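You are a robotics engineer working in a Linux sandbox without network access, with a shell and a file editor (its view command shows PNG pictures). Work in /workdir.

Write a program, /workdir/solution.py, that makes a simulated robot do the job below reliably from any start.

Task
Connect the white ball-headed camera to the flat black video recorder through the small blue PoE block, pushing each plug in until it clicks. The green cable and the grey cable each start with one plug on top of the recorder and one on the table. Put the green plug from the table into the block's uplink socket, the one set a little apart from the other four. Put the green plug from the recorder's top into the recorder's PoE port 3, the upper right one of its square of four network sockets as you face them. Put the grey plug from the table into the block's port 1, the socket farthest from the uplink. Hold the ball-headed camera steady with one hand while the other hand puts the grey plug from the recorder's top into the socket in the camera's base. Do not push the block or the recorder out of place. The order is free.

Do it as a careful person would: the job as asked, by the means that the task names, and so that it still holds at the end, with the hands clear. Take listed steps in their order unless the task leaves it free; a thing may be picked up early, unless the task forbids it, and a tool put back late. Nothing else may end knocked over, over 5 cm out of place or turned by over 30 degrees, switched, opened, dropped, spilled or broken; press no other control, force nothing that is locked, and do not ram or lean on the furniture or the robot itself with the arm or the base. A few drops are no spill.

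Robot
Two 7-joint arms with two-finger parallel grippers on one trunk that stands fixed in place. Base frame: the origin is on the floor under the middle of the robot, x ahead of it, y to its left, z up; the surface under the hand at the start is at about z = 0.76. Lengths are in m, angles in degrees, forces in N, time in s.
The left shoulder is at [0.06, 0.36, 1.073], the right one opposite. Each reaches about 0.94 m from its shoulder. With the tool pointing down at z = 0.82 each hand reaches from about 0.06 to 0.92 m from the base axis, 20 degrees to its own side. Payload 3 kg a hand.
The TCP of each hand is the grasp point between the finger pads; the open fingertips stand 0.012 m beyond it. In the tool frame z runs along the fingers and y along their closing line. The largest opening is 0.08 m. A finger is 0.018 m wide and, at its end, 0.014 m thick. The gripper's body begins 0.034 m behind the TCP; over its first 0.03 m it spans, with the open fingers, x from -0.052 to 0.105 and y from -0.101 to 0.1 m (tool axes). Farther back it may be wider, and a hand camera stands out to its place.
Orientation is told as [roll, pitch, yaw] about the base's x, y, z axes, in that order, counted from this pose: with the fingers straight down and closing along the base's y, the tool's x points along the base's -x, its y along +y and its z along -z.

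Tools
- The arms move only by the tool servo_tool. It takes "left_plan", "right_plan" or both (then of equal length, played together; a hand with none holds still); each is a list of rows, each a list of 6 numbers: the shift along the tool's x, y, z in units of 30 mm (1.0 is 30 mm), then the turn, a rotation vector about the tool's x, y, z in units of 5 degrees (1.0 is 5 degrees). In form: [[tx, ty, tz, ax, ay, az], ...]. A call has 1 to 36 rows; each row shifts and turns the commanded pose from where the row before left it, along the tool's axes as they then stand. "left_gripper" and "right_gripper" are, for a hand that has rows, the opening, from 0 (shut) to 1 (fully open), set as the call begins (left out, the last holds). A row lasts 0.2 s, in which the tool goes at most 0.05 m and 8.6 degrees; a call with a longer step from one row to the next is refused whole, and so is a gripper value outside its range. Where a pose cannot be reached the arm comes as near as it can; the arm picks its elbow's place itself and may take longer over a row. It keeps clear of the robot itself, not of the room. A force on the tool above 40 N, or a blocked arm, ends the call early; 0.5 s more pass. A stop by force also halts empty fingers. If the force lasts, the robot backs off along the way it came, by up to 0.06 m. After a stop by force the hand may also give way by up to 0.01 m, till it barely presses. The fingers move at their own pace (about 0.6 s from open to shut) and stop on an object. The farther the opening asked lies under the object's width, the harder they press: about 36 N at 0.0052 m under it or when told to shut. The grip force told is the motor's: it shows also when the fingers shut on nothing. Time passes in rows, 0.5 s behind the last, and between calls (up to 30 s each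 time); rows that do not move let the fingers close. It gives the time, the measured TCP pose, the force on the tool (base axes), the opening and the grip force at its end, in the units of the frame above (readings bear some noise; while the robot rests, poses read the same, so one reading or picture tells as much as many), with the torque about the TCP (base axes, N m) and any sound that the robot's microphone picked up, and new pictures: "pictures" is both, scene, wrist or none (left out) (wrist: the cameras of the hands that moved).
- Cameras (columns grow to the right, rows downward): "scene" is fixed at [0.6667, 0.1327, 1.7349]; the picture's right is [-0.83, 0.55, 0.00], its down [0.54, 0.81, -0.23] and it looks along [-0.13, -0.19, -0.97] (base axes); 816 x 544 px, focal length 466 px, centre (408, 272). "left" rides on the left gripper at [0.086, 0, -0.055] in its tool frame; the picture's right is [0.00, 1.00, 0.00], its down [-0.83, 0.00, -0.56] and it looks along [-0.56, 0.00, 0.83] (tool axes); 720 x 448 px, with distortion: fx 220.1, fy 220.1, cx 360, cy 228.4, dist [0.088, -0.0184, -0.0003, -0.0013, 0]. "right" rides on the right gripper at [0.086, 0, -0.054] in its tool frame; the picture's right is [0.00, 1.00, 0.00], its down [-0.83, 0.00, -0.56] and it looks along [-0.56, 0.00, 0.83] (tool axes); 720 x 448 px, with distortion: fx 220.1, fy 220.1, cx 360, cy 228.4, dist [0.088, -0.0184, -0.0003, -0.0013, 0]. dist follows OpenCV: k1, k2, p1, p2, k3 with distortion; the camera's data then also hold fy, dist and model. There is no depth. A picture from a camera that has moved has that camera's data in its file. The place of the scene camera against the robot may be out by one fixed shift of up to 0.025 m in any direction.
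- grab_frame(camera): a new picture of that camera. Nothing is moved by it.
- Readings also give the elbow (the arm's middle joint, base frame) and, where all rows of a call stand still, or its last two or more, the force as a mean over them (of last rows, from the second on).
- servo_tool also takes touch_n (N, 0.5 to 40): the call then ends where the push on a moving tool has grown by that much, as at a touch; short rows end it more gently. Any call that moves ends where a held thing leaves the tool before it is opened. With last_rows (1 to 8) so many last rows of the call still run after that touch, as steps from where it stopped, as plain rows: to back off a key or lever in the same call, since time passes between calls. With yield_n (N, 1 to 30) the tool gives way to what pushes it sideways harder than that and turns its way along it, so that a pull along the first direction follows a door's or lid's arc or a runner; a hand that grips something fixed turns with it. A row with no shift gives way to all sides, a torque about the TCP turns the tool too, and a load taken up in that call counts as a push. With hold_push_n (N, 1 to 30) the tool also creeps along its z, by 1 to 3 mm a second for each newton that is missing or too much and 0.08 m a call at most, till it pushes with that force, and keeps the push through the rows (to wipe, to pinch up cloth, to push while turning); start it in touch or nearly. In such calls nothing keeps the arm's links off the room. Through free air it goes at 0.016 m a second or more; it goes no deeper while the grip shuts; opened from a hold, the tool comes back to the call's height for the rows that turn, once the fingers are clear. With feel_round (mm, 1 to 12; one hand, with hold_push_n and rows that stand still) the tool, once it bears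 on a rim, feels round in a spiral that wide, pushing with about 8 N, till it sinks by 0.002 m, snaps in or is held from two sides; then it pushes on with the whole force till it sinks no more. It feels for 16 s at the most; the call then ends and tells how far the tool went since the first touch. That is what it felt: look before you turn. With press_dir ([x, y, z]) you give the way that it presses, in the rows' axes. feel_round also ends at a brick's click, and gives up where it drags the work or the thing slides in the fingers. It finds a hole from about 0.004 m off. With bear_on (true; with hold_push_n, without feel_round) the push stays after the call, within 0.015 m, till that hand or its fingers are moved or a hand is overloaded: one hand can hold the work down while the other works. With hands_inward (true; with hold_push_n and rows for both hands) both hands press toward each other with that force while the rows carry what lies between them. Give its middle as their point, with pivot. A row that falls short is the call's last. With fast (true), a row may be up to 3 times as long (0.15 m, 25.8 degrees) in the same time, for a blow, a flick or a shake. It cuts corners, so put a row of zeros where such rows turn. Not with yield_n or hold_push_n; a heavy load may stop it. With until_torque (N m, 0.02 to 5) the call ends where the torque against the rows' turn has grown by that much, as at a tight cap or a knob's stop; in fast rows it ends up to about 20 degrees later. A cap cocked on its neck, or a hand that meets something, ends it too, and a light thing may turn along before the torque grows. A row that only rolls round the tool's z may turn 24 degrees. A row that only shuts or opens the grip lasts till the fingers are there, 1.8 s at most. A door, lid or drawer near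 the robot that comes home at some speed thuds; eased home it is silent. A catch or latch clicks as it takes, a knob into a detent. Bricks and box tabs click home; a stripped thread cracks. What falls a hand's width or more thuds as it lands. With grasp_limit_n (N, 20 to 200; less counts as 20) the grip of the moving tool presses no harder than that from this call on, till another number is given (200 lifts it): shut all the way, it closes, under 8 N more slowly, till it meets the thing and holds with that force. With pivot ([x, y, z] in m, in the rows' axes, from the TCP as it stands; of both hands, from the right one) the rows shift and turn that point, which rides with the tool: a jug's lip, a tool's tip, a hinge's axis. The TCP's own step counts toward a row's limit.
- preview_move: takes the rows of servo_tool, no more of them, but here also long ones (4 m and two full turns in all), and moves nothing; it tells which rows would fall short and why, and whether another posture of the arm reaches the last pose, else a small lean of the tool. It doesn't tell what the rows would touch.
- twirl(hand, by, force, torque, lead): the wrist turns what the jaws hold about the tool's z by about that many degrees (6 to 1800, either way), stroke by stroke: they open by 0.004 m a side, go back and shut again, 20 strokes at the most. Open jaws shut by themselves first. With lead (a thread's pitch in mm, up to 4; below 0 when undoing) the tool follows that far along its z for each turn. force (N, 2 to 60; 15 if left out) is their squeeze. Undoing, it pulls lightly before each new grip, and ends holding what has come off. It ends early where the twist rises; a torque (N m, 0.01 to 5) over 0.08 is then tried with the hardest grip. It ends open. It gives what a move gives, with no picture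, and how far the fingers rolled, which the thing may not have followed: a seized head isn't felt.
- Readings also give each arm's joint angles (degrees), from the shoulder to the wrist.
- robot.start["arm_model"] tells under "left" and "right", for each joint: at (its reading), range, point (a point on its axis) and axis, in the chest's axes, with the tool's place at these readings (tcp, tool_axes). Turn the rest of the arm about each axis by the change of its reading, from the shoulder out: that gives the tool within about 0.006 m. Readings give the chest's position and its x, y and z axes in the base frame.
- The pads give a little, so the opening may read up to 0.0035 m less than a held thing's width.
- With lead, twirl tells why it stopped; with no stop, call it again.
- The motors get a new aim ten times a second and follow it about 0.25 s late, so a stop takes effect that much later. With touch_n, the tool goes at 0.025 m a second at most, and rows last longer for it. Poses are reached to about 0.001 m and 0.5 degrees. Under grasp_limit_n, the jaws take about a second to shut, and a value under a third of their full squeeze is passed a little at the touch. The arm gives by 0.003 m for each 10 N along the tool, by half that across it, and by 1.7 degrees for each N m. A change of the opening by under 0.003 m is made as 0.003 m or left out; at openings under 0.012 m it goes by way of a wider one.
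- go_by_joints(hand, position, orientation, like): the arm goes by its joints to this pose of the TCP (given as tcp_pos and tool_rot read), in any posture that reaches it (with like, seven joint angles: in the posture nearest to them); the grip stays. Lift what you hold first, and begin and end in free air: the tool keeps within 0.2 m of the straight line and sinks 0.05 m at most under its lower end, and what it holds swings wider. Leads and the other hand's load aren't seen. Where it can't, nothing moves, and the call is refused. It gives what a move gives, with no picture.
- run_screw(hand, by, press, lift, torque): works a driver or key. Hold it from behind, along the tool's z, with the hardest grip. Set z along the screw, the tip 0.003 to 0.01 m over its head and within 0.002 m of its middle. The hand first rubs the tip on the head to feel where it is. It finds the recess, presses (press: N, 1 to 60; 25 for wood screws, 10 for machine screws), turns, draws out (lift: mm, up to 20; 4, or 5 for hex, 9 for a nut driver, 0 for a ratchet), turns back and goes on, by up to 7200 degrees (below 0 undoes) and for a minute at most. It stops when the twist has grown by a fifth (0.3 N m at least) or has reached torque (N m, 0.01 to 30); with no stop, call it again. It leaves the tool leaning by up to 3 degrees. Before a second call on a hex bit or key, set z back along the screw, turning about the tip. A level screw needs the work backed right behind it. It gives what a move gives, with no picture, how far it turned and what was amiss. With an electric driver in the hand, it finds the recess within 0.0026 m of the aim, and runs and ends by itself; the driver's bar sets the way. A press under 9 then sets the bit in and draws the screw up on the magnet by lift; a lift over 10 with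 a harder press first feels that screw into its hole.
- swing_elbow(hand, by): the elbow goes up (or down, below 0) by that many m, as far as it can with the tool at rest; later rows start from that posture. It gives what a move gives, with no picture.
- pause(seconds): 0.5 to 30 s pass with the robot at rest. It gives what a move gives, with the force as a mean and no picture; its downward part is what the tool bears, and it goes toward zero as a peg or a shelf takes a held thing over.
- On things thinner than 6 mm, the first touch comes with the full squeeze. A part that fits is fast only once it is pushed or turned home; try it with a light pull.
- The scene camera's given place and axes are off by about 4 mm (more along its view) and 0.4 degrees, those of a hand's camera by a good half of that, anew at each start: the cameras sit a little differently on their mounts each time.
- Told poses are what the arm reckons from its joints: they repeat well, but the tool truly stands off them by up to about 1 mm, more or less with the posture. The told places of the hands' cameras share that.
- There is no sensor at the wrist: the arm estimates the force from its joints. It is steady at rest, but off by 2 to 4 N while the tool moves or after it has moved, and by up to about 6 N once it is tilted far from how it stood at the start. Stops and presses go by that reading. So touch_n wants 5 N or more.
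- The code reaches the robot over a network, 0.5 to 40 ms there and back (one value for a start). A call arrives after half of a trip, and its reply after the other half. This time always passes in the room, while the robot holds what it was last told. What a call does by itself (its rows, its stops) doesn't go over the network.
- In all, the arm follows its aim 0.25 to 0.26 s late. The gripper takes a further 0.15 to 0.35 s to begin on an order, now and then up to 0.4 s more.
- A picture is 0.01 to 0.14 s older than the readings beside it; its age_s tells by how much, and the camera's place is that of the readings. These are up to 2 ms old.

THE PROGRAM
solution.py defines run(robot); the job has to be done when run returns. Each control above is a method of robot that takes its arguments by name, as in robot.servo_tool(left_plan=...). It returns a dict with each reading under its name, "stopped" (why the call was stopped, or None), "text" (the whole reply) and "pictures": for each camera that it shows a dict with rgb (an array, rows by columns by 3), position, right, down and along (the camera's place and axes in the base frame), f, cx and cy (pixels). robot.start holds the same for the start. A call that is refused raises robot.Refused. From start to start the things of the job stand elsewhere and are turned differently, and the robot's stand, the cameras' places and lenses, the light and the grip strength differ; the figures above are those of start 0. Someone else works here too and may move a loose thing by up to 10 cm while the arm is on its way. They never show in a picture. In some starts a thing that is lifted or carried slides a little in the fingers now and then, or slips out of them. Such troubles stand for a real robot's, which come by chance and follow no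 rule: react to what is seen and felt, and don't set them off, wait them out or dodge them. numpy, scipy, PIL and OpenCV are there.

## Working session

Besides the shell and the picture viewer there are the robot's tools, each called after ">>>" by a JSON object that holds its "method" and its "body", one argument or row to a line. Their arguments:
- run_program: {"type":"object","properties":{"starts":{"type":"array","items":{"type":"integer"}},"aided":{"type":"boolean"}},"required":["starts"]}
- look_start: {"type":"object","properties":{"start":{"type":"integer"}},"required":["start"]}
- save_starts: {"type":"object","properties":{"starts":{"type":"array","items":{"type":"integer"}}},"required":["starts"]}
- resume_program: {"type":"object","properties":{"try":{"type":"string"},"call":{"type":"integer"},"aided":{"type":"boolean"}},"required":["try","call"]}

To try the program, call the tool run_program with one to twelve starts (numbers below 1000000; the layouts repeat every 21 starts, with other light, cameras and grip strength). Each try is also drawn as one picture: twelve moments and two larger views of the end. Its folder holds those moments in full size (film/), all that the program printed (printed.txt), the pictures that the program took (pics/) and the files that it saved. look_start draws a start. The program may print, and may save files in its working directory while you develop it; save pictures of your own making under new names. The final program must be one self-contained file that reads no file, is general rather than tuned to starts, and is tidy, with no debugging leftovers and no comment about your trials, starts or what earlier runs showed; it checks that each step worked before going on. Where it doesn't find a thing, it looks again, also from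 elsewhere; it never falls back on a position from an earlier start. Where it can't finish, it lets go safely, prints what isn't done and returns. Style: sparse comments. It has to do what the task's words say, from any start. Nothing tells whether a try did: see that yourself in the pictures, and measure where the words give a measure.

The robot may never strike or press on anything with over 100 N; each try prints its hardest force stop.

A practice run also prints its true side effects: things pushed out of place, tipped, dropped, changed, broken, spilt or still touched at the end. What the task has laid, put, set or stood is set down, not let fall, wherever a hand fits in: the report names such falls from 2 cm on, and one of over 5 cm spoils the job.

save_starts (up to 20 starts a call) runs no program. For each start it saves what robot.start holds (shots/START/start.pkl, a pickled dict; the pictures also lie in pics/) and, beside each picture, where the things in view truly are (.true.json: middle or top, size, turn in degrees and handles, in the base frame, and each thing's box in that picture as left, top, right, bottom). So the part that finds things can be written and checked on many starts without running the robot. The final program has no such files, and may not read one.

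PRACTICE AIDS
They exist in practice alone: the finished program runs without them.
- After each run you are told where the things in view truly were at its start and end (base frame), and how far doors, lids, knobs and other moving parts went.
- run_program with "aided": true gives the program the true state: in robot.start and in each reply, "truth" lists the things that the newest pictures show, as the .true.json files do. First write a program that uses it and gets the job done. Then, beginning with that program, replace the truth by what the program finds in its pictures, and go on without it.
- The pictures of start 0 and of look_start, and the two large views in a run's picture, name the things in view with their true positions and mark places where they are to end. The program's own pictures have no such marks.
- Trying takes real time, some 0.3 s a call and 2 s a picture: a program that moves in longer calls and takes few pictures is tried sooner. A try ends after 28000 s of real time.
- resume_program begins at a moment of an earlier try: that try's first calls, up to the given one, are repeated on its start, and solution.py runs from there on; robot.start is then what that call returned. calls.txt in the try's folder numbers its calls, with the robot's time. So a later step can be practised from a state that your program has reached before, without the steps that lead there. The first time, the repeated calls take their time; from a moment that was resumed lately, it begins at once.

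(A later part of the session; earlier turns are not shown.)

View /workdir/view/a.png

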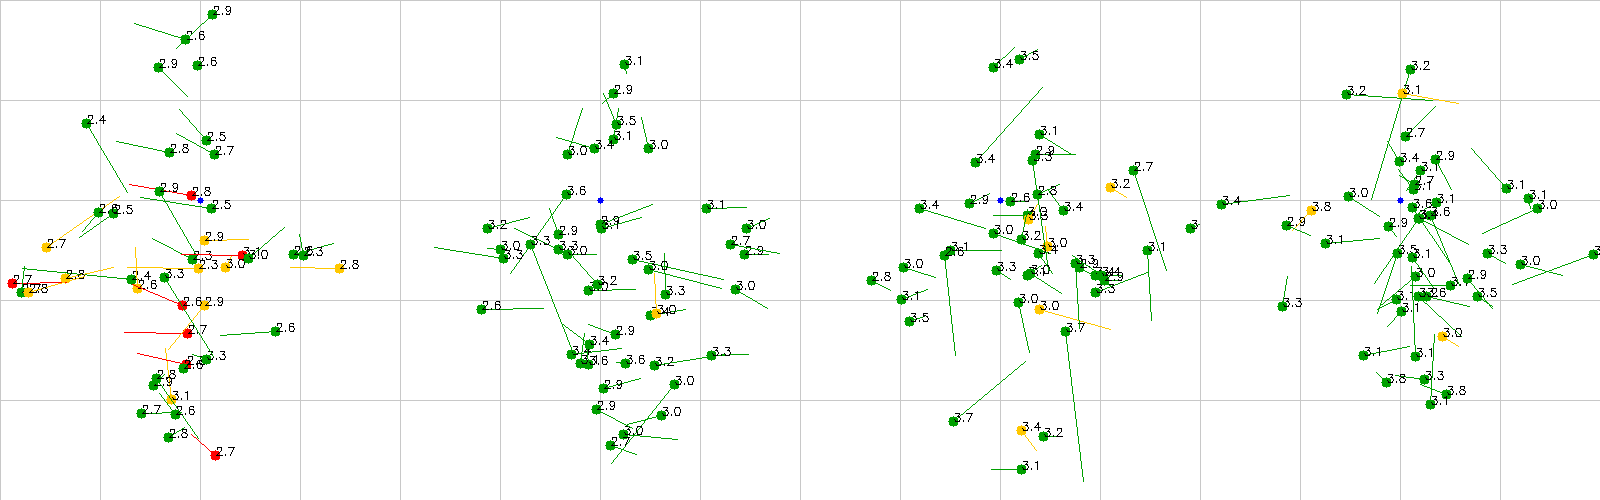

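```bash
cd /workdir; ls; ls dev runs; wc -l dev/*.py; cat dev/build.py dev/devlog.py dev/p1_geom.py dev/p2_edges.py
```

```text
dev
pics
runs
shots
solution.py
start0
view
dev:
base.py
build.py
devlog.py
dv.py
e1.py
e2.py
e3.py
e4.py
e5.py
p1_geom.py
p2_edges.py
p3_hand.py
p4_models.py
p5_find.py
p6_arm.py
p7_task.py
summ.py
t_a.py
t_block.py
t_find.py
t_find2.py
t_fing.py
t_plug.py
t_top.py
t_tur.py
tile.py
tile2.py
vis0.py
x1.py
x2.py

runs:
003_start14
004_start14
005_start4
006_start14
007_start0
007_start1
007_start17
007_start4
007_start8
007_start9
008_start0
008_start14
008_start17
009_start14
010_start14
011_start14
012_start0
012_start14
012_start17
012_start8
   85 dev/base.py
   10 dev/build.py
   24 dev/devlog.py
   92 dev/dv.py
   29 dev/e1.py
   33 dev/e2.py
   31 dev/e3.py
   67 dev/e4.py
   67 dev/e5.py
   89 dev/p1_geom.py
  179 dev/p2_edges.py
   36 dev/p3_hand.py
  127 dev/p4_models.py
  146 dev/p5_find.py
  124 dev/p6_arm.py
  207 dev/p7_task.py
   16 dev/summ.py
   17 dev/t_a.py
   22 dev/t_block.py
   20 dev/t_find.py
    6 dev/t_find2.py
   38 dev/t_fing.py
   21 dev/t_plug.py
   18 dev/t_top.py
   51 dev/t_tur.py
   10 dev/tile.py
   10 dev/tile2.py
   33 dev/vis0.py
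   40 dev/x1.py
   53 dev/x2.py
 1701 total
import glob, sys
parts = [open(f).read() for f in sorted(glob.glob('/workdir/dev/p[0-9]_*.py'))]
if 'final' in sys.argv:
    text = ''.join(l for l in ''.join(parts).splitlines(True) if not l.rstrip().endswith('#DEV'))
else:
    extra = [open('/workdir/dev/' + a).read() for a in sys.argv[1:]]
    text = parts[0] + open('/workdir/dev/devlog.py').read() + ''.join(parts[1:]) + '\n\n'.join([''] + extra)
compile(text, 'solution.py', 'exec')
open('/workdir/solution.py', 'w').write(text)
print(len(text.splitlines()), 'lines')
import json as _json
np.set_printoptions(suppress=True, precision=2, linewidth=250)
_LOG = []
def show(T):
    return None if T is None else np.r_[T[:3, 3] / MM, angles(T)]
def log(*a):
    line = " ".join(" ".join(str(v).split()) for v in a)
    if globals().get('QUIET'): return
    if globals().get('OFFLINE'): print(line); return
    with open("log.txt", "a") as f: f.write(line + "\n")
_N = [0]
def dump(arm, picture):
    import pickle
    _N[0] += 1
    p = picture["pictures"][arm.hand]
    T = {t["name"]: t for t in picture.get("truth", [])}
    cv2.imwrite(f"v{_N[0]:03d}.png", p["rgb"][:, :, ::-1])
    pickle.dump(({k: v for k, v in p.items() if k != "rgb"}, arm.hand, arm.width(), arm.held, arm.at(), arm.eye.seat, T), open(f"v{_N[0]:03d}.pkl", "wb"))
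    c = arm.at()[:3, 3]
    near = [(n.replace("network ", "").replace("turret ", ""), [round(1000 * x) for x in t["centre"]], round(t["yaw"] + 90), t["tilt"]) for n, t in T.items()
            if "yaw" in t and n.endswith(("plug", "port")) and np.linalg.norm(np.array(t["centre"]) - c) < 0.085]
    log("PIC", _N[0], arm.hand, near or "")


"""Wires a turret camera to a video recorder through a PoE block.

Things are found in the hand cameras' pictures by fitting edge models of their shapes. A pose is a
4x4 matrix; a thing's x axis is the way a plug goes in, its z axis is up. Models are in millimetres.
"""
import itertools

import cv2
import numpy as np
from scipy.spatial.transform import Rotation

MM = 0.001
EX, EY, EZ = np.eye(3)
DOWN = np.diag([-1.0, 1.0, -1.0])
HANDS = ("left", "right")


# ---------------------------------------------------------------- poses

def pose(p=(0, 0, 0), yaw=0.0, pitch=0.0, roll=0.0):
    """Pitch raises the x axis."""
    T = np.eye(4)
    T[:3, :3] = Rotation.from_euler("xyz", [roll, -pitch, yaw], degrees=True).as_matrix()
    T[:3, 3] = p
    return T


def tool(p=(0, 0, 0), yaw=0.0, lean=0.0, roll=0.0):
    """Fingers down, leaning forward by lean."""
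    T = pose(p, yaw, lean, roll)
    T[:3, :3] = T[:3, :3] @ DOWN
    return T


def shifted(T, x=0.0, y=0.0, z=0.0):
    return T @ pose((x, y, z))


def raised(T, z):
    return pose((0, 0, z)) @ T


def at_least(T, z):
    return raised(T, max(z - T[2, 3], 0.0))


def angles(T):
    """Yaw, pitch and roll as pose() takes them."""
    roll, pitch, yaw = Rotation.from_matrix(T[:3, :3]).as_euler("xyz", degrees=True)
    return yaw, -pitch, roll


def heading(T):
    return np.degrees(np.arctan2(T[1, 0], T[0, 0]))


def level(T):
    return pose(T[:3, 3], heading(T))


def wrap(angle):
    return (angle + 180.0) % 360.0 - 180.0


def inv(T):
    return np.linalg.inv(T)


def place(T, points):
    return points @ T[:3, :3].T + T[:3, 3]


def apart(A, B):
    return float(np.linalg.norm(A[:3, 3] - B[:3, 3]))


def turn_between(A, B):
    return float(np.degrees(Rotation.from_matrix(A[:3, :3].T @ B[:3, :3]).magnitude()))


def nudges(q, pivot=(0, 0, 0)):
    """Poses from rows of (x, y, z in mm, roll, pitch, yaw in degrees), turning about pivot (mm)."""
    q = np.atleast_2d(q)
    T = np.tile(np.eye(4), (len(q), 1, 1))
    T[:, :3, :3] = Rotation.from_euler("xyz", q[:, 3:] * [1, -1, 1], degrees=True).as_matrix()
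    T[:, :3, 3] = (q[:, :3] + pivot - T[:, :3, :3] @ pivot) * MM
    return T


# ---------------------------------------------------------------- pictures and edge fitting

class View:
    """A picture with the pose of its camera (axes: right, down, along)."""

    def __init__(self, picture, camera=None):
        self.camera = self.told_camera(picture) if camera is None else camera
        self.rgb = np.asarray(picture["rgb"], np.float32)
        self.focal = np.array([picture["f"], picture.get("fy", picture["f"])])
        self.centre = np.array([picture["cx"], picture["cy"]])
        self.dist = np.asarray(picture.get("dist", np.zeros(5)), float)
        self.grey = cv2.GaussianBlur(self.rgb @ np.float32([0.3, 0.55, 0.15]), (0, 0), 0.6)
        self.free = np.ones(self.grey.shape, np.float32)
        self.slopes = {}

    @staticmethod
    def told_camera(picture):
        u, _, v = np.linalg.svd(np.array([picture[k] for k in ("right", "down", "along")], float).T)
        camera = pose(picture["position"])
        camera[:3, :3] = u @ v
        return camera

    def project(self, points):
        q = (points - self.camera[:3, 3]) @ self.camera[:3, :3]
        depth = np.maximum(q[..., 2], 1e-3)
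        x, y = q[..., 0] / depth, q[..., 1] / depth
        r = np.minimum(x * x + y * y, 4.0)
        k1, k2, p1, p2 = self.dist[:4]
        gain = 1 + r * (k1 + r * k2)
        u = x * gain + 2 * p1 * x * y + p2 * (r + 2 * x * x)
        v = y * gain + 2 * p2 * x * y + p1 * (r + 2 * y * y)
        return np.clip(np.stack([u, v], -1) * self.focal + self.centre, -5000, 5000)

    def cover(self, points):
        """Marks what lies behind the hull of these points as not seen."""
        hull = cv2.convexHull(np.round(self.project(points)).astype(np.int32))
        cv2.fillConvexPoly(self.free, hull, 0.0)

    def slope(self, blur):
        """The brightness gradient, squashed to a length below one."""
        if blur not in self.slopes:
            image = cv2.GaussianBlur(np.sqrt(self.grey + 10), (0, 0), blur)
            g = np.dstack([cv2.Sobel(image, -1, 1, 0), cv2.Sobel(image, -1, 0, 1)]) / 8
            self.slopes[blur] = g / (np.linalg.norm(g, axis=2, keepdims=True) + 0.25 / (0.5 + blur))
        return self.slopes[blur]


def sample(image, uv, how=cv2.INTER_LINEAR):
    flat = uv.reshape(-1, 2).astype(np.float32)
    padded = np.zeros(((len(flat) // 1024 + 1) * 1024, 2), np.float32)
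    padded[:len(flat)] = flat
    values = cv2.remap(image, padded.reshape(-1, 1024, 2), None, how)
    return values.reshape(len(padded), -1)[:len(flat)].reshape(uv.shape[:-1] + image.shape[2:])


def edge(a, b, bright, pieces=1):
    """Rows of (start, end, way to the brighter side) along a straight edge."""
    ends = np.linspace(np.array(a, float), np.array(b, float), pieces + 1)
    return [(p, q, np.array(bright, float)) for p, q in zip(ends, ends[1:])]


def mirrored(edges):
    return edges + [tuple(v * [1, -1, 1] for v in e) for e in edges]


def corners(low, high):
    return np.array(list(itertools.product(*zip(low, high))), float) * MM


class Model:
    """Edges that are taken to be in sight."""

    def __init__(self, edges):
        self.edges = np.array(edges) * MM
        self.size = len(edges)

    def seen(self, T, view):
        return self.edges


class Solid(Model):
    """A bright thing of which the outline counts: the creases that a line of sight passes by."""
    margin, depth = 0.3, 40.0

    def holds(self, x, y, z):
        raise NotImplementedError

    def creases(self, eye):
        return self.edges / MM

    def seen(self, T, view):
        eye = place(inv(T), view.camera[:3, 3]) / MM
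        edges = self.creases(eye)
        beside = edges[:, :2].mean(1) - self.margin * edges[:, 2]
        rays = (eye - beside) / np.linalg.norm(eye - beside, axis=1, keepdims=True)
        points = beside[:, None] + np.linspace(-self.depth, self.depth, 160)[:, None] * rays[:, None]
        return edges[~self.holds(*np.moveaxis(points, -1, 0)).any(1)] * MM


def in_picture(edges, T, view):
    """Middles, half spans and bright-side normals, in pixels, of edges at one pose or many."""
    R, p = T[..., :3, :3], T[..., None, :3, 3]
    middle = edges[:, :2].mean(1)
    a, b, c = (view.project(v @ np.swapaxes(R, -1, -2) + p) for v in (edges[:, 0], edges[:, 1], middle + edges[:, 2]))
    middle, half = (a + b) / 2, (b - a) / 2
    normal = half[..., ::-1] * [1, -1] / (np.linalg.norm(half, axis=-1, keepdims=True) + 1e-9)
    return middle, half, normal * np.sign(((c - middle) * normal).sum(-1, keepdims=True))


def agreement(model, poses, views, blur=0.5):
    """For each pose, how well the pictures bear out the model's edges, from -1 to 1."""
    total, count = np.zeros(len(poses)), np.zeros(len(poses))
    for view in views:
        edges = model.seen(poses[len(poses) // 2], view)
        for i in range(0, len(poses), 4000):
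            middle, half, normal = in_picture(edges, poses[i:i + 4000], view)
            for along in (-0.5, 0.5):
                uv = middle + along * half
                free = sample(view.free, uv)
                total[i:i + 4000] += (free * (sample(view.slope(blur), uv) * normal).sum(-1)).sum(-1)
                count[i:i + 4000] += free.sum(-1)
    return total / np.maximum(count, model.size)


def search(model, T, views, blur=0.5, pivot=(0, 0, 0), **spans):
    """The best pose on a grid around T; spans are x=(reach, step) and so on, in mm and degrees."""
    axes = []
    for name in ("x", "y", "z", "roll", "pitch", "yaw"):
        reach, step = spans.get(name, (0, 1))
        axes.append(np.arange(-round(reach / step), round(reach / step) + 1) * step)
    poses = T @ nudges(np.stack(np.meshgrid(*axes, indexing="ij"), -1).reshape(-1, 6), pivot)
    scores = agreement(model, poses, views, blur)
    return poses[scores.argmax()], scores.max()


def find_edges(edges, T, view, reach):
    """Where each edge truly lies in the picture, with its normal and a weight."""
    middle, half, normal = in_picture(edges, T, view)
    steps = np.arange(-reach - 0.75, reach + 0.76, 0.25)
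    uv = (middle[:, None, None] + np.linspace(-0.85, 0.85, 7)[:, None, None] * half[:, None, None]
          + steps[:, None] * normal[:, None, None])
    profile = sample(view.grey, uv, cv2.INTER_CUBIC).mean(1)
    slope, steps = profile[:, 4:] - profile[:, :-4], steps[2:-2]
    inner = slope[:, 1:-1]
    peaks = np.where((inner >= slope[:, :-2]) & (inner >= slope[:, 2:]), inner, 0)
    peaks = peaks * np.exp(-0.5 * (steps[1:-1] / reach) ** 2)
    k, rows = peaks.argmax(1) + 1, np.arange(len(edges))
    before, top, after = slope[rows, k - 1], slope[rows, k], slope[rows, k + 1]
    offset = steps[k] + 0.125 * np.clip((after - before) / np.maximum(2 * top - before - after, 1e-6), -1, 1)
    contrast = np.maximum(peaks.max(1), 0) / np.sqrt(np.maximum(profile[rows, k + 2], 0) + 20)
    length = 2 * np.linalg.norm(half, axis=1)
    free = sample(view.free, uv[:, ::3, len(steps) // 2 + 2]).min(1) > 0.99
    weight = contrast ** 2 / (contrast ** 2 + 0.5) * np.minimum(length / 6, 1) * free
    return middle + offset[:, None] * normal, normal, weight, free


def fit(model, T, views, slack, pivot=(0, 0, 0), reaches=(2.5, 1.5, 1.25)):
    """Refines a pose. slack: how far it may be off T along each axis (mm, degrees).

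    Gives the pose and the share of the visible edges that were found in place."""
    slack = np.maximum(np.array(slack, float), 1e-4)
    q = np.zeros(6)
    probes = np.vstack([np.zeros(6), 0.01 * np.eye(6)])
    for reach in reaches:
        now = T @ nudges(q, pivot)[0]
        sets = [(view, model.seen(now, view)) for view in views]
        found = [find_edges(edges, now, view, reach) for view, edges in sets]
        target, normal, weight, free = (np.concatenate(part) for part in zip(*found))
        for _ in range(4):
            poses = T @ nudges(q + probes, pivot)
            middle = np.concatenate([in_picture(edges, poses, view)[0] for view, edges in sets], 1)
            miss = ((middle - target) * normal).sum(-1)
            J = (miss[1:] - miss[0]).T / 0.01
            w = weight / (1 + (miss[0] / (0.3 * reach)) ** 2) / 0.25 ** 2
            q = q - np.linalg.solve(J.T @ (w[:, None] * J) + np.diag(slack ** -2), J.T @ (w * miss[0]) + q / slack ** 2)
    good = (np.abs(miss[0]) < 0.8) & (weight > 0.15)
    return T @ nudges(q, pivot)[0], good.sum() / max(free.sum(), model.size / 2)
```

```bash
cd /workdir; cat dev/p3_hand.py dev/p4_models.py
```

```text
# ---------------------------------------------------------------- the hand cameras

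def finger_model(width):
    h = width / MM / 2
    return Model(mirrored(
        edge((8.7, h + 9.73, -3), (8.7, h + 9.73, 9), EY, 3)
        + edge((8.7, h + 14.76, -3), (8.7, h + 14.76, 9), -EY, 2)
        + edge((8.7, h + 9.5, 10.45), (8.7, h + 13, 10.45), -EZ)
        + edge((-7, h + 8.5, -5.17), (7, h + 8.5, -5.17), EY - EZ, 3)
        + edge((9.5, h + 15.44, -5.5), (9.5, h + 24.91, -19.5), -EY, 3)
        + edge((10, h + 25.96, -22), (10, h + 25.96, -28), -EY)))


class Eye:
    """A hand camera, its seat on the hand measured from the open fingers in its own picture."""

    def __init__(self, picture, hand_pose, width):
        view, model = View(picture), finger_model(width)
        guess, _ = search(model, hand_pose, [view], 1.2, x=(7, 1.4), y=(7, 0.7), z=(7, 0.7))
        seen, _ = fit(model, guess, [view], (2.5, 2.5, 2.5, 0.3, 0.3, 0.3))
        self.seat = inv(seen) @ view.camera

    def view(self, picture, hand, width):
        view = View(picture, hand @ self.seat)
        view.hand = hand
        h = width / MM / 2
        for side in (1, -1):
            tip = corners((-9.5, h - 0.8, -7), (9.5, h + 16, 12.5)) * [1, side, 1]
            arm = corners((-11, h + 8, -7), (11, h + 17, -5)) * [1, side, 1]
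            root = corners((-13, h + 5, -36), (13, h + 28, -19)) * [1, side, 1]
            view.cover(place(hand, tip))
            view.cover(place(hand, np.vstack([arm, root])))
        view.cover(place(hand, corners((-50, -100, -36), (14, 100, -34))))
        return view


# ---------------------------------------------------------------- the things

TABLE = 0.76
RECORDER_HEIGHT = 0.047
PLUG_HEIGHT = 0.005


def outline(x0, x1, y0, y1, z, pieces):
    return (edge((x0, y0 + 3, z), (x0, y1 - 3, z), EX + EZ, pieces) + edge((x1, y0 + 3, z), (x1, y1 - 3, z), -EX, pieces)
            + edge((x0 + 3, y0, z), (x1 - 3, y0, z), EY, pieces) + edge((x0 + 3, y1, z), (x1 - 3, y1, z), -EY, pieces))


def ring(centre, radius, axis, lift=0.0, pieces=28):
    axis = axis / np.linalg.norm(axis)
    u = np.cross(axis, EY + 0.01 * EX)
    u /= np.linalg.norm(u)
    turn = np.linspace(0, 2 * np.pi, pieces + 1)[:, None]
    out = np.cos(turn) * u + np.sin(turn) * np.cross(axis, u)
    points = np.array(centre) + radius * out
    return [(points[i], points[i + 1], lift * axis - (out[i] + out[i + 1]) / 2) for i in range(pieces)]


def hole(half, top, bottom):
    return (mirrored(edge((0, half, bottom + 0.8), (0, half, 1.5), EY))
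            + edge((0, -2.5, top), (0, 2.5, top), EZ) + edge((0, -5, bottom), (0, 5, bottom), -EZ, 2))


def rim(half, top, bottom):
    return (mirrored(edge((0, half, -5), (0, half, 5), -EY, 2))
            + edge((0, -6.5, top), (0, 6.5, top), -EZ, 2) + edge((0, -6.5, bottom), (0, 6.5, bottom), EZ, 2))


def set_at(edges, where, up=1):
    flip = np.array([1, 1, up])
    return [(a * flip + where, b * flip + where, bright * flip) for a, b, bright in edges]


class TurretShape(Solid):
    BASE, BASE_TOP, BALL, BALL_HEIGHT, MOUTH, HOUSING = 48.5, 22.8, 36.5, 51.5, -62.8, 14.1
    margin, depth = 1.2, 110.0

    def __init__(self):
        x, y, z = self.MOUTH, self.HOUSING, self.BASE_TOP
        super().__init__(ring((0, 0, z), self.BASE, EZ, -1) + ring((0, 0, 0), self.BASE, EZ, 1) + mirrored(
            edge((x, y, z), (-47, y, z), -EY - EZ, 2) + edge((x, y, 0), (-47, y, 0), EZ - EY, 2)
            + edge((x, y, 1), (x, y, z - 1), EX - EY, 3)
            + edge((x, 0, z), (x, y - 1, z), EX - EZ, 2) + edge((x, 0, 0), (x, y - 1, 0), EX + EZ, 2)))
        self.size = 24

    def holds(self, x, y, z):
        base = (np.hypot(x, y) < self.BASE) | (x > self.MOUTH) & (x < 0) & (abs(y) < self.HOUSING)
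        ball = x ** 2 + y ** 2 + (z - self.BALL_HEIGHT) ** 2 < self.BALL ** 2
        lens = (x + 18) ** 2 + y ** 2 + (z - self.BALL_HEIGHT - 6) ** 2 < 27 ** 2
        return base & (z > 0) & (z < self.BASE_TOP) | ball | lens

    def creases(self, eye):
        way = eye - self.BALL_HEIGHT * EZ
        near = self.BALL ** 2 / (way @ way)
        ball = ring(self.BALL_HEIGHT * EZ + near * way, self.BALL * np.sqrt(1 - near), way, 0, 20)
        return np.concatenate([self.edges / MM, ball])


class TurretFront(TurretShape):
    """The outline together with the socket."""

    def __init__(self):
        super().__init__()
        x, y, z = self.MOUTH, self.HOUSING, self.BASE_TOP
        self.marks = np.array(set_at(HOLE, TURRET_SOCKET) * 2 + edge((x, 1 - y, z), (x, y - 1, z), EZ, 4)) * MM

    def creases(self, eye):
        return self.edges / MM

    def seen(self, T, view):
        return np.concatenate([super().seen(T, view), self.marks])


class PlugFront(Solid):
    """The nose and latch of a plug as they show between the fingers."""

    def __init__(self):
        def top(x, y):
            return x, y, self.latch(x)
        super().__init__(mirrored(
            edge((10, 5.8, 2.7), (22, 5.8, 2.7), -EY - EZ, 2) + edge((22.5, 3.7, 2.7), (22.5, 5.4, 2.7), -EX - EZ)
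            + edge(top(22.5, 0), top(22.5, 2.7), -EX - EZ) + edge(top(13, 3.05), top(22, 3.05), -EY - EZ)
            + edge((22.5, 3.05, 3), top(22.5, 3.05), -EX - EY)
            + edge(top(4.5, 0), top(4.5, 1.4), EX - EZ) + edge(top(12.5, 2), top(12.5, 3), EX - EZ)
            + edge((12.5, 3.05, 4), top(12.5, 3.05), EX - EY) + edge((4.5, 1.6, 6), top(4.5, 1.6), EX - EY)
            + edge((2, 3.8, 5), (2, 6, 5), -EX - EZ)))
        self.size = 8

    @staticmethod
    def latch(x):
        return 4.3 + 0.16 * (22.5 - x)

    def holds(self, x, y, z):
        y = abs(y)
        latch = (z < self.latch(x)) & ((x > 12.5) & (y < 3.05) | (x > 4.5) & (y < 1.6))
        return (x > -11) & (x < 22.5) & (z > -5) & ((x < 2) & (y < 6.7) & (z < 5) | (y < 5.8) & (z < 2.7) | latch)


HOLE = hole(6.2, 4.7, -4.8)
NOSE = 22.5
PLUG = Model(mirrored(
    edge((6, 5.8, 2.7), (21, 5.8, 2.7), -EY, 3) + edge((-9, 6.75, 3.5), (1, 6.75, 3.5), -EY, 2)
    + edge((-12, 5.5, 1), (-22, 3.9, 0), -EY, 2) + edge((-24, 2.75, 0), (-30, 2.75, 0), -EY)
    + edge((NOSE, 3.7, 2.7), (NOSE, 5.4, 2.7), -EX - EZ) + edge((NOSE, 0, 4.3), (NOSE, 2.6, 4.3), -EX - EZ)))
PLUG_FRONT = PlugFront()

UPLINK, BLOCK_PORT_1 = (-40, -43, 14.4), (-40, 47, 14.4)
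BLOCK_TOP = outline(-40, 39, -63, 63, 30, 8)
BLOCK_FACE = Model(edge((-40, -60, 30), (-40, 60, 30), EZ, 8) + [
    e for y in (-43, -13, 7, 27, 47) for e in set_at(rim(8.15, 6.85, -6.85) + HOLE, (-40, y, 14.4))])

RECORDER_PORT_3 = (-143, 129, 31.2)
RECORDER_TOP = outline(-142.5, 142.5, -187.5, 187.5, 47, 20)
RECORDER_FACE = Model(set_at(
    [e for y in (0, 17) for z, up in ((0, 1), (-13.8, -1)) for e in set_at(HOLE, (0, y, z), up)]
    + edge((0, 25.2, -19), (0, 25.2, 5), -EY, 3) + edge((0, -8.2, -19), (0, -8.2, 5), EY, 3)
    + edge((0, -7, -20.4), (0, 24, -20.4), EZ, 3) + edge((0, -7, 6.6), (0, 24, 6.6), -EZ, 3)
    + edge((0, -70, 15), (0, 55, 15), EZ, 8) + edge((0, -70, -27.7), (0, 55, -27.7), EZ, 8)
    + edge((0, 55, -23), (0, 55, 10), -EY, 3), RECORDER_PORT_3))

TURRET_SOCKET = (TurretShape.MOUTH, 0, 11.2)
```

```bash
cd /workdir; cat dev/p5_find.py dev/p6_arm.py
```

```text
# ---------------------------------------------------------------- finding

def scan(edges, views, z, yaws, step, count):
    """The places on the table where the pictures, laid out on the plane at z, best match a flat outline."""
    xs, ys = np.arange(0.3, 1.12, step), np.arange(-0.62, 0.62, step)
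    grid = np.stack(np.meshgrid(xs, ys, [z], indexing="ij"), -1)[:, :, 0]
    field, weight = 0, 0
    for view in views:
        uv = view.project(grid)
        flat = cv2.GaussianBlur(np.sqrt(sample(view.grey, uv) + 10), (0, 0), 0.8)
        g = np.dstack([cv2.Sobel(flat, -1, 0, 1), cv2.Sobel(flat, -1, 1, 0)]) / 8
        g /= cv2.dilate(np.linalg.norm(g, axis=2), np.ones((5, 5)))[..., None] + 0.1
        free = cv2.erode(sample(view.free, uv), np.ones((5, 5)))
        free *= np.linalg.norm(grid - view.camera[:3, 3], axis=2).astype(np.float32) ** -2
        field, weight = field + g * free[..., None], weight + free
    field = field / (weight[..., None] + 1)
    edges = np.array(edges)[:, :, :2]
    points = np.concatenate([edges[:, 0] * (1 - t) + edges[:, 1] * t for t in (0.17, 0.5, 0.83)]) * MM / step
    normals = np.tile(edges[:, 2] / np.linalg.norm(edges[:, 2], axis=1, keepdims=True), (3, 1))
    half = int(np.linalg.norm(points, axis=1).max()) + 2
    scores = []
    for yaw in yaws:
        R = pose(yaw=yaw)[:2, :2]
        kernel = np.zeros((2 * half + 1, 2 * half + 1, 2), np.float32)
        np.add.at(kernel, tuple(np.round(points @ R.T).astype(int).T + half), normals @ R.T / len(points))
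        scores.append(sum(cv2.filter2D(field[..., k], -1, kernel[..., k], borderType=cv2.BORDER_CONSTANT) for k in (0, 1)))
    best, turn = np.max(scores, 0), np.argmax(scores, 0)
    peaks = np.argwhere(best >= cv2.dilate(best, np.ones((half, half))))
    peaks = peaks[np.argsort(-best[tuple(peaks.T)])[:count]]
    return [pose((xs[i], ys[j], z), yaws[turn[i, j]]) for i, j in peaks]


def tint(points, views):
    """The typical colour at these points, with the gripper's white body as (1, 1, 1)."""
    seen = []
    for view in views:
        uv = view.project(points)
        white = np.median(view.rgb[-8:, 300:420], (0, 1)) + 1
        seen.append((sample(view.rgb, uv) / white)[sample(view.free, uv) > 0.99])
    seen = np.concatenate(seen)
    return np.median(seen, 0) + 0.01 if len(seen) > 3 else np.zeros(3)


def patch(x, y, z):
    return np.array(list(itertools.product(np.linspace(-x, x, 5), np.linspace(-y, y, 5), [z]))) * MM


class Device:
    """A thing with sockets. Its pose has the origin on the table under its middle."""
    turns = (0,)
    pose = None

    def socket(self, where):
        return self.pose @ pose(np.array(where) * MM)

    def find(self, views):
        """Looks over the whole table."""
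        span = (3 * self.step / MM, 0.6 * self.step / MM)
        guesses = [raised(T, -self.height) for T in scan(self.top, views, TABLE + self.height, self.yaws, self.step, 8)]
        guesses = [T for T in guesses if self.looks_right(tint(place(T, self.patch), views))]
        guesses = [search(self.body, T @ pose(yaw=turn), views, 1.0, x=span, y=span) for T in guesses for turn in self.turns]
        best, found = self.least, None
        for guess, _ in sorted(guesses, key=lambda g: -g[1])[:3]:
            guess, _ = search(self.body, guess, views, 0.8, x=(3, 1), y=(3, 1), yaw=(5, 1))
            T, _ = fit(self.body, guess, views, (4, 4, 1, 0, 0, 3))
            score = agreement(self.body, T[None], views, 1.0)[0]
            if score > best:
                best, found = score, T
        log("find", self.name, show(found), round(best, 2))  #DEV
        if found is not None:
            self.pose = found
        return found is not None

    def track(self, views, where, reach, turn):
        """Measures the pose anew from close pictures, if the socket is within reach (mm) of where it was."""
        step = max(reach / 8, 0.5)
        guess = pose((*self.pose[:2, 3], TABLE), heading(self.pose))
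        guess, _ = search(self.face, guess, views, 0.5 + step / 2, where,
                          x=(reach, 2 * step), y=(reach, step), z=(2, step), yaw=(turn, 2))
        T, share = fit(self.face, guess, views, (2, 2, 1, 0.15, 0.15, 1.5), where)
        log("track", self.name, show(T @ pose(np.array(where) * MM)), round(share, 2), len(views))  #DEV
        if share > 0.5:
            self.pose = T
        return share > 0.5


class Block(Device):
    name, height, step, least, yaws = "PoE block", 0.03, 0.003, 0.5, np.arange(-90, 90, 4)
    top, body, face, patch = BLOCK_TOP, Model(BLOCK_TOP), BLOCK_FACE, patch(30, 50, 30)

    @staticmethod
    def looks_right(c):
        return c[2] > 1.22 * c[0]


class Recorder(Device):
    name, height, step, least, yaws = "recorder", RECORDER_HEIGHT, 0.005, 0.36, np.arange(-90, 90, 2)
    top, body, face, patch = RECORDER_TOP, Model(RECORDER_TOP), RECORDER_FACE, patch(120, 160, 47)

    @staticmethod
    def looks_right(c):
        return 0.7 * c.max() < c.min() and c.max() < 0.75 and c[2] < 1.1 * c[1]

    def under(self, T, margin=0.0):
        x, y, _ = place(inv(self.pose), T[:3, 3])
        return abs(x) < 0.1425 + margin and abs(y) < 0.1875 + margin


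class Turret(Device):
    name, height, step, least, yaws, turns = "camera", 0.015, 0.003, 0.6, [0], range(0, 360, 12)
    top, body, face, patch = ring((0, 0, 0), TurretShape.BASE, EZ), TurretShape(), TurretFront(), patch(20, 20, 40)

    @staticmethod
    def looks_right(c):
        return c.min() > 0.5


def plug_colour(T, views):
    boot = np.array([(x, y, 4) for x in (-9, -6, -3) for y in (-4, 4)] + [(-14, 0, 3), (-18, 0, 3)]) * MM
    c = tint(place(T, boot), views)
    if c[1] > 1.15 * max(c[0], c[2]):
        return "green"
    return "grey" if c.min() > max(0.72 * c.max(), 0.3) else None


def fit_plug(guess, views, reach, turn):
    """The plug's pose and colour; no colour if no plug lies there."""
    guess, _ = search(PLUG, guess, views, 0.8, x=(reach, 1), y=(reach, 1), yaw=(turn, 2.5))
    T, _ = fit(PLUG, guess, views, (2, 2, 0.5, 0, 0, 4))
    score = agreement(PLUG, T[None], views)[0]
    return T, score, plug_colour(T, views) if score > 0.5 else None


def find_plugs(views, recorder):
    """Pose, score and colour of the plugs on the table and on the recorder."""
    found = []
    for z in (TABLE + PLUG_HEIGHT, TABLE + RECORDER_HEIGHT + PLUG_HEIGHT):
        on_top = z > TABLE + RECORDER_HEIGHT
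        for guess in scan(PLUG.edges / MM, views, z + 0.003, np.arange(0, 360, 10), 0.0016, 24):
            if recorder.under(guess) == on_top:
                found.append(fit_plug(raised(guess, -0.003), views, 3, 7.5))
    found = [plug for plug in found if plug[2]]
    for T, score, colour in found: log("plug", colour, show(T), round(score, 2))  #DEV
    return found


# ---------------------------------------------------------------- the arms

class Trouble(Exception):
    """A step did not work."""


class Rig:
    """The robot and its latest readings."""

    def __init__(self, robot):
        self.robot, self.reading, self.clicks = robot, robot.start, 0

    def servo(self, **arguments):
        try:
            self.reading = self.robot.servo_tool(**arguments)
        except self.robot.Refused as refusal:
            raise Trouble(f"a move was refused: {refusal}")
        self.clicks += "snap" in str(self.reading.get("heard", ""))
        return not self.reading["stopped"]


class Arm:
    FLANGE, WRIST_OFFSET, REACH = 0.207, 0.088, 0.712
    GRIP_POINT = (-4, 0, 0)

    def __init__(self, rig, hand):
        self.rig, self.hand = rig, hand
        self.side = 1 if hand == "left" else -1
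        self.shoulder = np.add(rig.reading["chest position"], rig.reading["arm_model"][hand]["point"][0])
        self.eye = Eye(rig.reading["pictures"][hand], self.at(), self.width())
        self.aim = self.at()
        self.held = None

    def at(self):
        roll, pitch, yaw = self.rig.reading[self.hand + "_tool_rot"]
        return tool(self.rig.reading[self.hand + "_tcp_pos"], yaw, -pitch, roll)

    def width(self):
        return self.rig.reading[self.hand + "_width"]

    def force(self):
        return np.array(self.rig.reading[self.hand + "_force"])

    def reaches(self, T):
        way = place(T, -self.FLANGE * EZ) - self.shoulder
        along = way @ T[:3, 2]
        return np.hypot(along, np.sqrt(way @ way - along ** 2) - self.WRIST_OFFSET) < self.REACH

    def stance(self, T):
        """Place, yaw, lean and roll, with the yaw counted the way round that the wrist can turn."""
        yaw, lean, roll = angles(T @ tool())
        middle = -60 * self.side
        return np.r_[T[:3, 3], middle + wrap(yaw - middle), lean, roll]

    def between(self, start, goal, pace):
        a, b = self.stance(start), self.stance(goal)
        count = int(1.6 * max(apart(start, goal) / pace, np.linalg.norm((b - a)[3:]) / 8)) + 1
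        eased = (1 - np.cos(np.linspace(0, np.pi, count + 1)[1:])) / 2
        return [tool(v[:3], *v[3:]) for v in a + eased[:, None] * (b - a)]

    def row(self, goal):
        """The servo counts in tenths of a millimetre, so the aim is kept in such steps too."""
        step = inv(self.aim) @ goal
        shift, turn = step[:3, 3].round(4), Rotation.from_matrix(step[:3, :3]).as_rotvec(degrees=True).round(1)
        step[:3, 3], step[:3, :3] = shift, Rotation.from_rotvec(turn, degrees=True).as_matrix()
        self.aim = self.aim @ step
        return np.r_[shift / 0.03, turn / 5].tolist()

    def go(self, *goals, pace=0.045, grip=None, rest=0, **options):
        """Moves through the poses and tells whether the hand arrived."""
        path = (self.aim,) + goals
        rows = [self.row(T) for A, B in zip(path, path[1:]) for T in self.between(A, B, pace)] + [[0.0] * 6] * rest
        if grip is not None:
            options[self.hand + "_gripper"] = grip
        ran = all(self.rig.servo(**{self.hand + "_plan": rows[i:i + 36]}, **options) for i in range(0, len(rows), 36))
        arrived = ran and apart(self.at(), self.aim) < 0.008 and turn_between(self.at(), self.aim) < 3
        log("go", self.hand, self.rig.reading["t"], self.stance(path[-1]) * [1e3, 1e3, 1e3, 1, 1, 1], "err", (self.at() - path[-1])[:3, 3] / MM, round(turn_between(self.at(), self.aim), 1), "F", self.force(), self.width(), self.rig.reading["stopped"] or "", self.rig.reading.get("heard", ""), "" if arrived else "SHORT", [l for l in self.rig.reading["text"].splitlines() if not l.startswith(("t:", "left", "right", "chest", "heard"))] or "")  #DEV
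        if not arrived:
            self.aim = self.at()
        if self.held is not None and self.width() < 0.009:
            self.held = None
            raise Trouble("the plug slipped out of the fingers")
        return arrived

    def move(self, *goals, **options):
        if not self.go(*goals, **options):
            raise Trouble(f"the {self.hand} hand was stopped on its way")

    def travel(self, goal, height, **options):
        self.move(at_least(self.aim, height), at_least(goal, height), goal, **options)

    def fingers(self, opening):
        self.go(grip=opening, rest=4)

    def park(self):
        self.travel(tool((0.45, 0.42 * self.side, 1.0)), 0.95)

    def holding(self, plug):
        """The hand's pose that puts the held plug at this pose."""
        return plug @ inv(self.held)

    def look(self):
        picture = self.rig.robot.grab_frame(camera=self.hand)
        dump(self, picture)  #DEV
        return self.eye.view(picture["pictures"][self.hand], self.at(), self.width())

    def look_at_plug(self, view):
        """Measures how the plug sits in the fingers, and hides it and its cable in the view."""
        before = view.hand @ self.held
        guesses = [search(PLUG_FRONT, before @ nudges((0, 0, 0, 0, pitch, 0), self.GRIP_POINT)[0], [view], 0.5,
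                          self.GRIP_POINT, y=(0.5, 0.5), z=(1, 0.5), pitch=(2, 0.5)) for pitch in range(-20, 41, 4)]
        guess, score = max(guesses, key=lambda g: g[1] - 0.004 * turn_between(g[0], before))
        kept = agreement(PLUG_FRONT, before[None], [view])[0]
        T, share = fit(PLUG_FRONT, guess if score > kept + 0.2 else before, [view], (0.3, 0.4, 0.4, 0, 2, 0.3), self.GRIP_POINT, (1.5, 1.25))
        if share > 0.6:
            self.held = inv(view.hand) @ T
        log("held", show(inv(before) @ T), "nose", place(inv(before) @ T, NOSE * MM * EX) / MM - NOSE * EX, round(kept, 2), round(score, 2), round(share, 2))  #DEV
        view.cover(place(view.hand @ self.held, corners((-30, -6.5, -5), (4, 6.5, 5.5))))
        view.cover(place(view.hand @ self.held, corners((0, -6.3, -4), (NOSE, 6.3, 3.3))))
        view.cover(place(view.hand @ self.held, corners((4, -3.6, 0), (NOSE, 3.6, 5))))
        view.cover(place(view.hand @ self.held, corners((4, -2.2, 0), (6, 2.2, 7.8))))
        return share > 0.6
```

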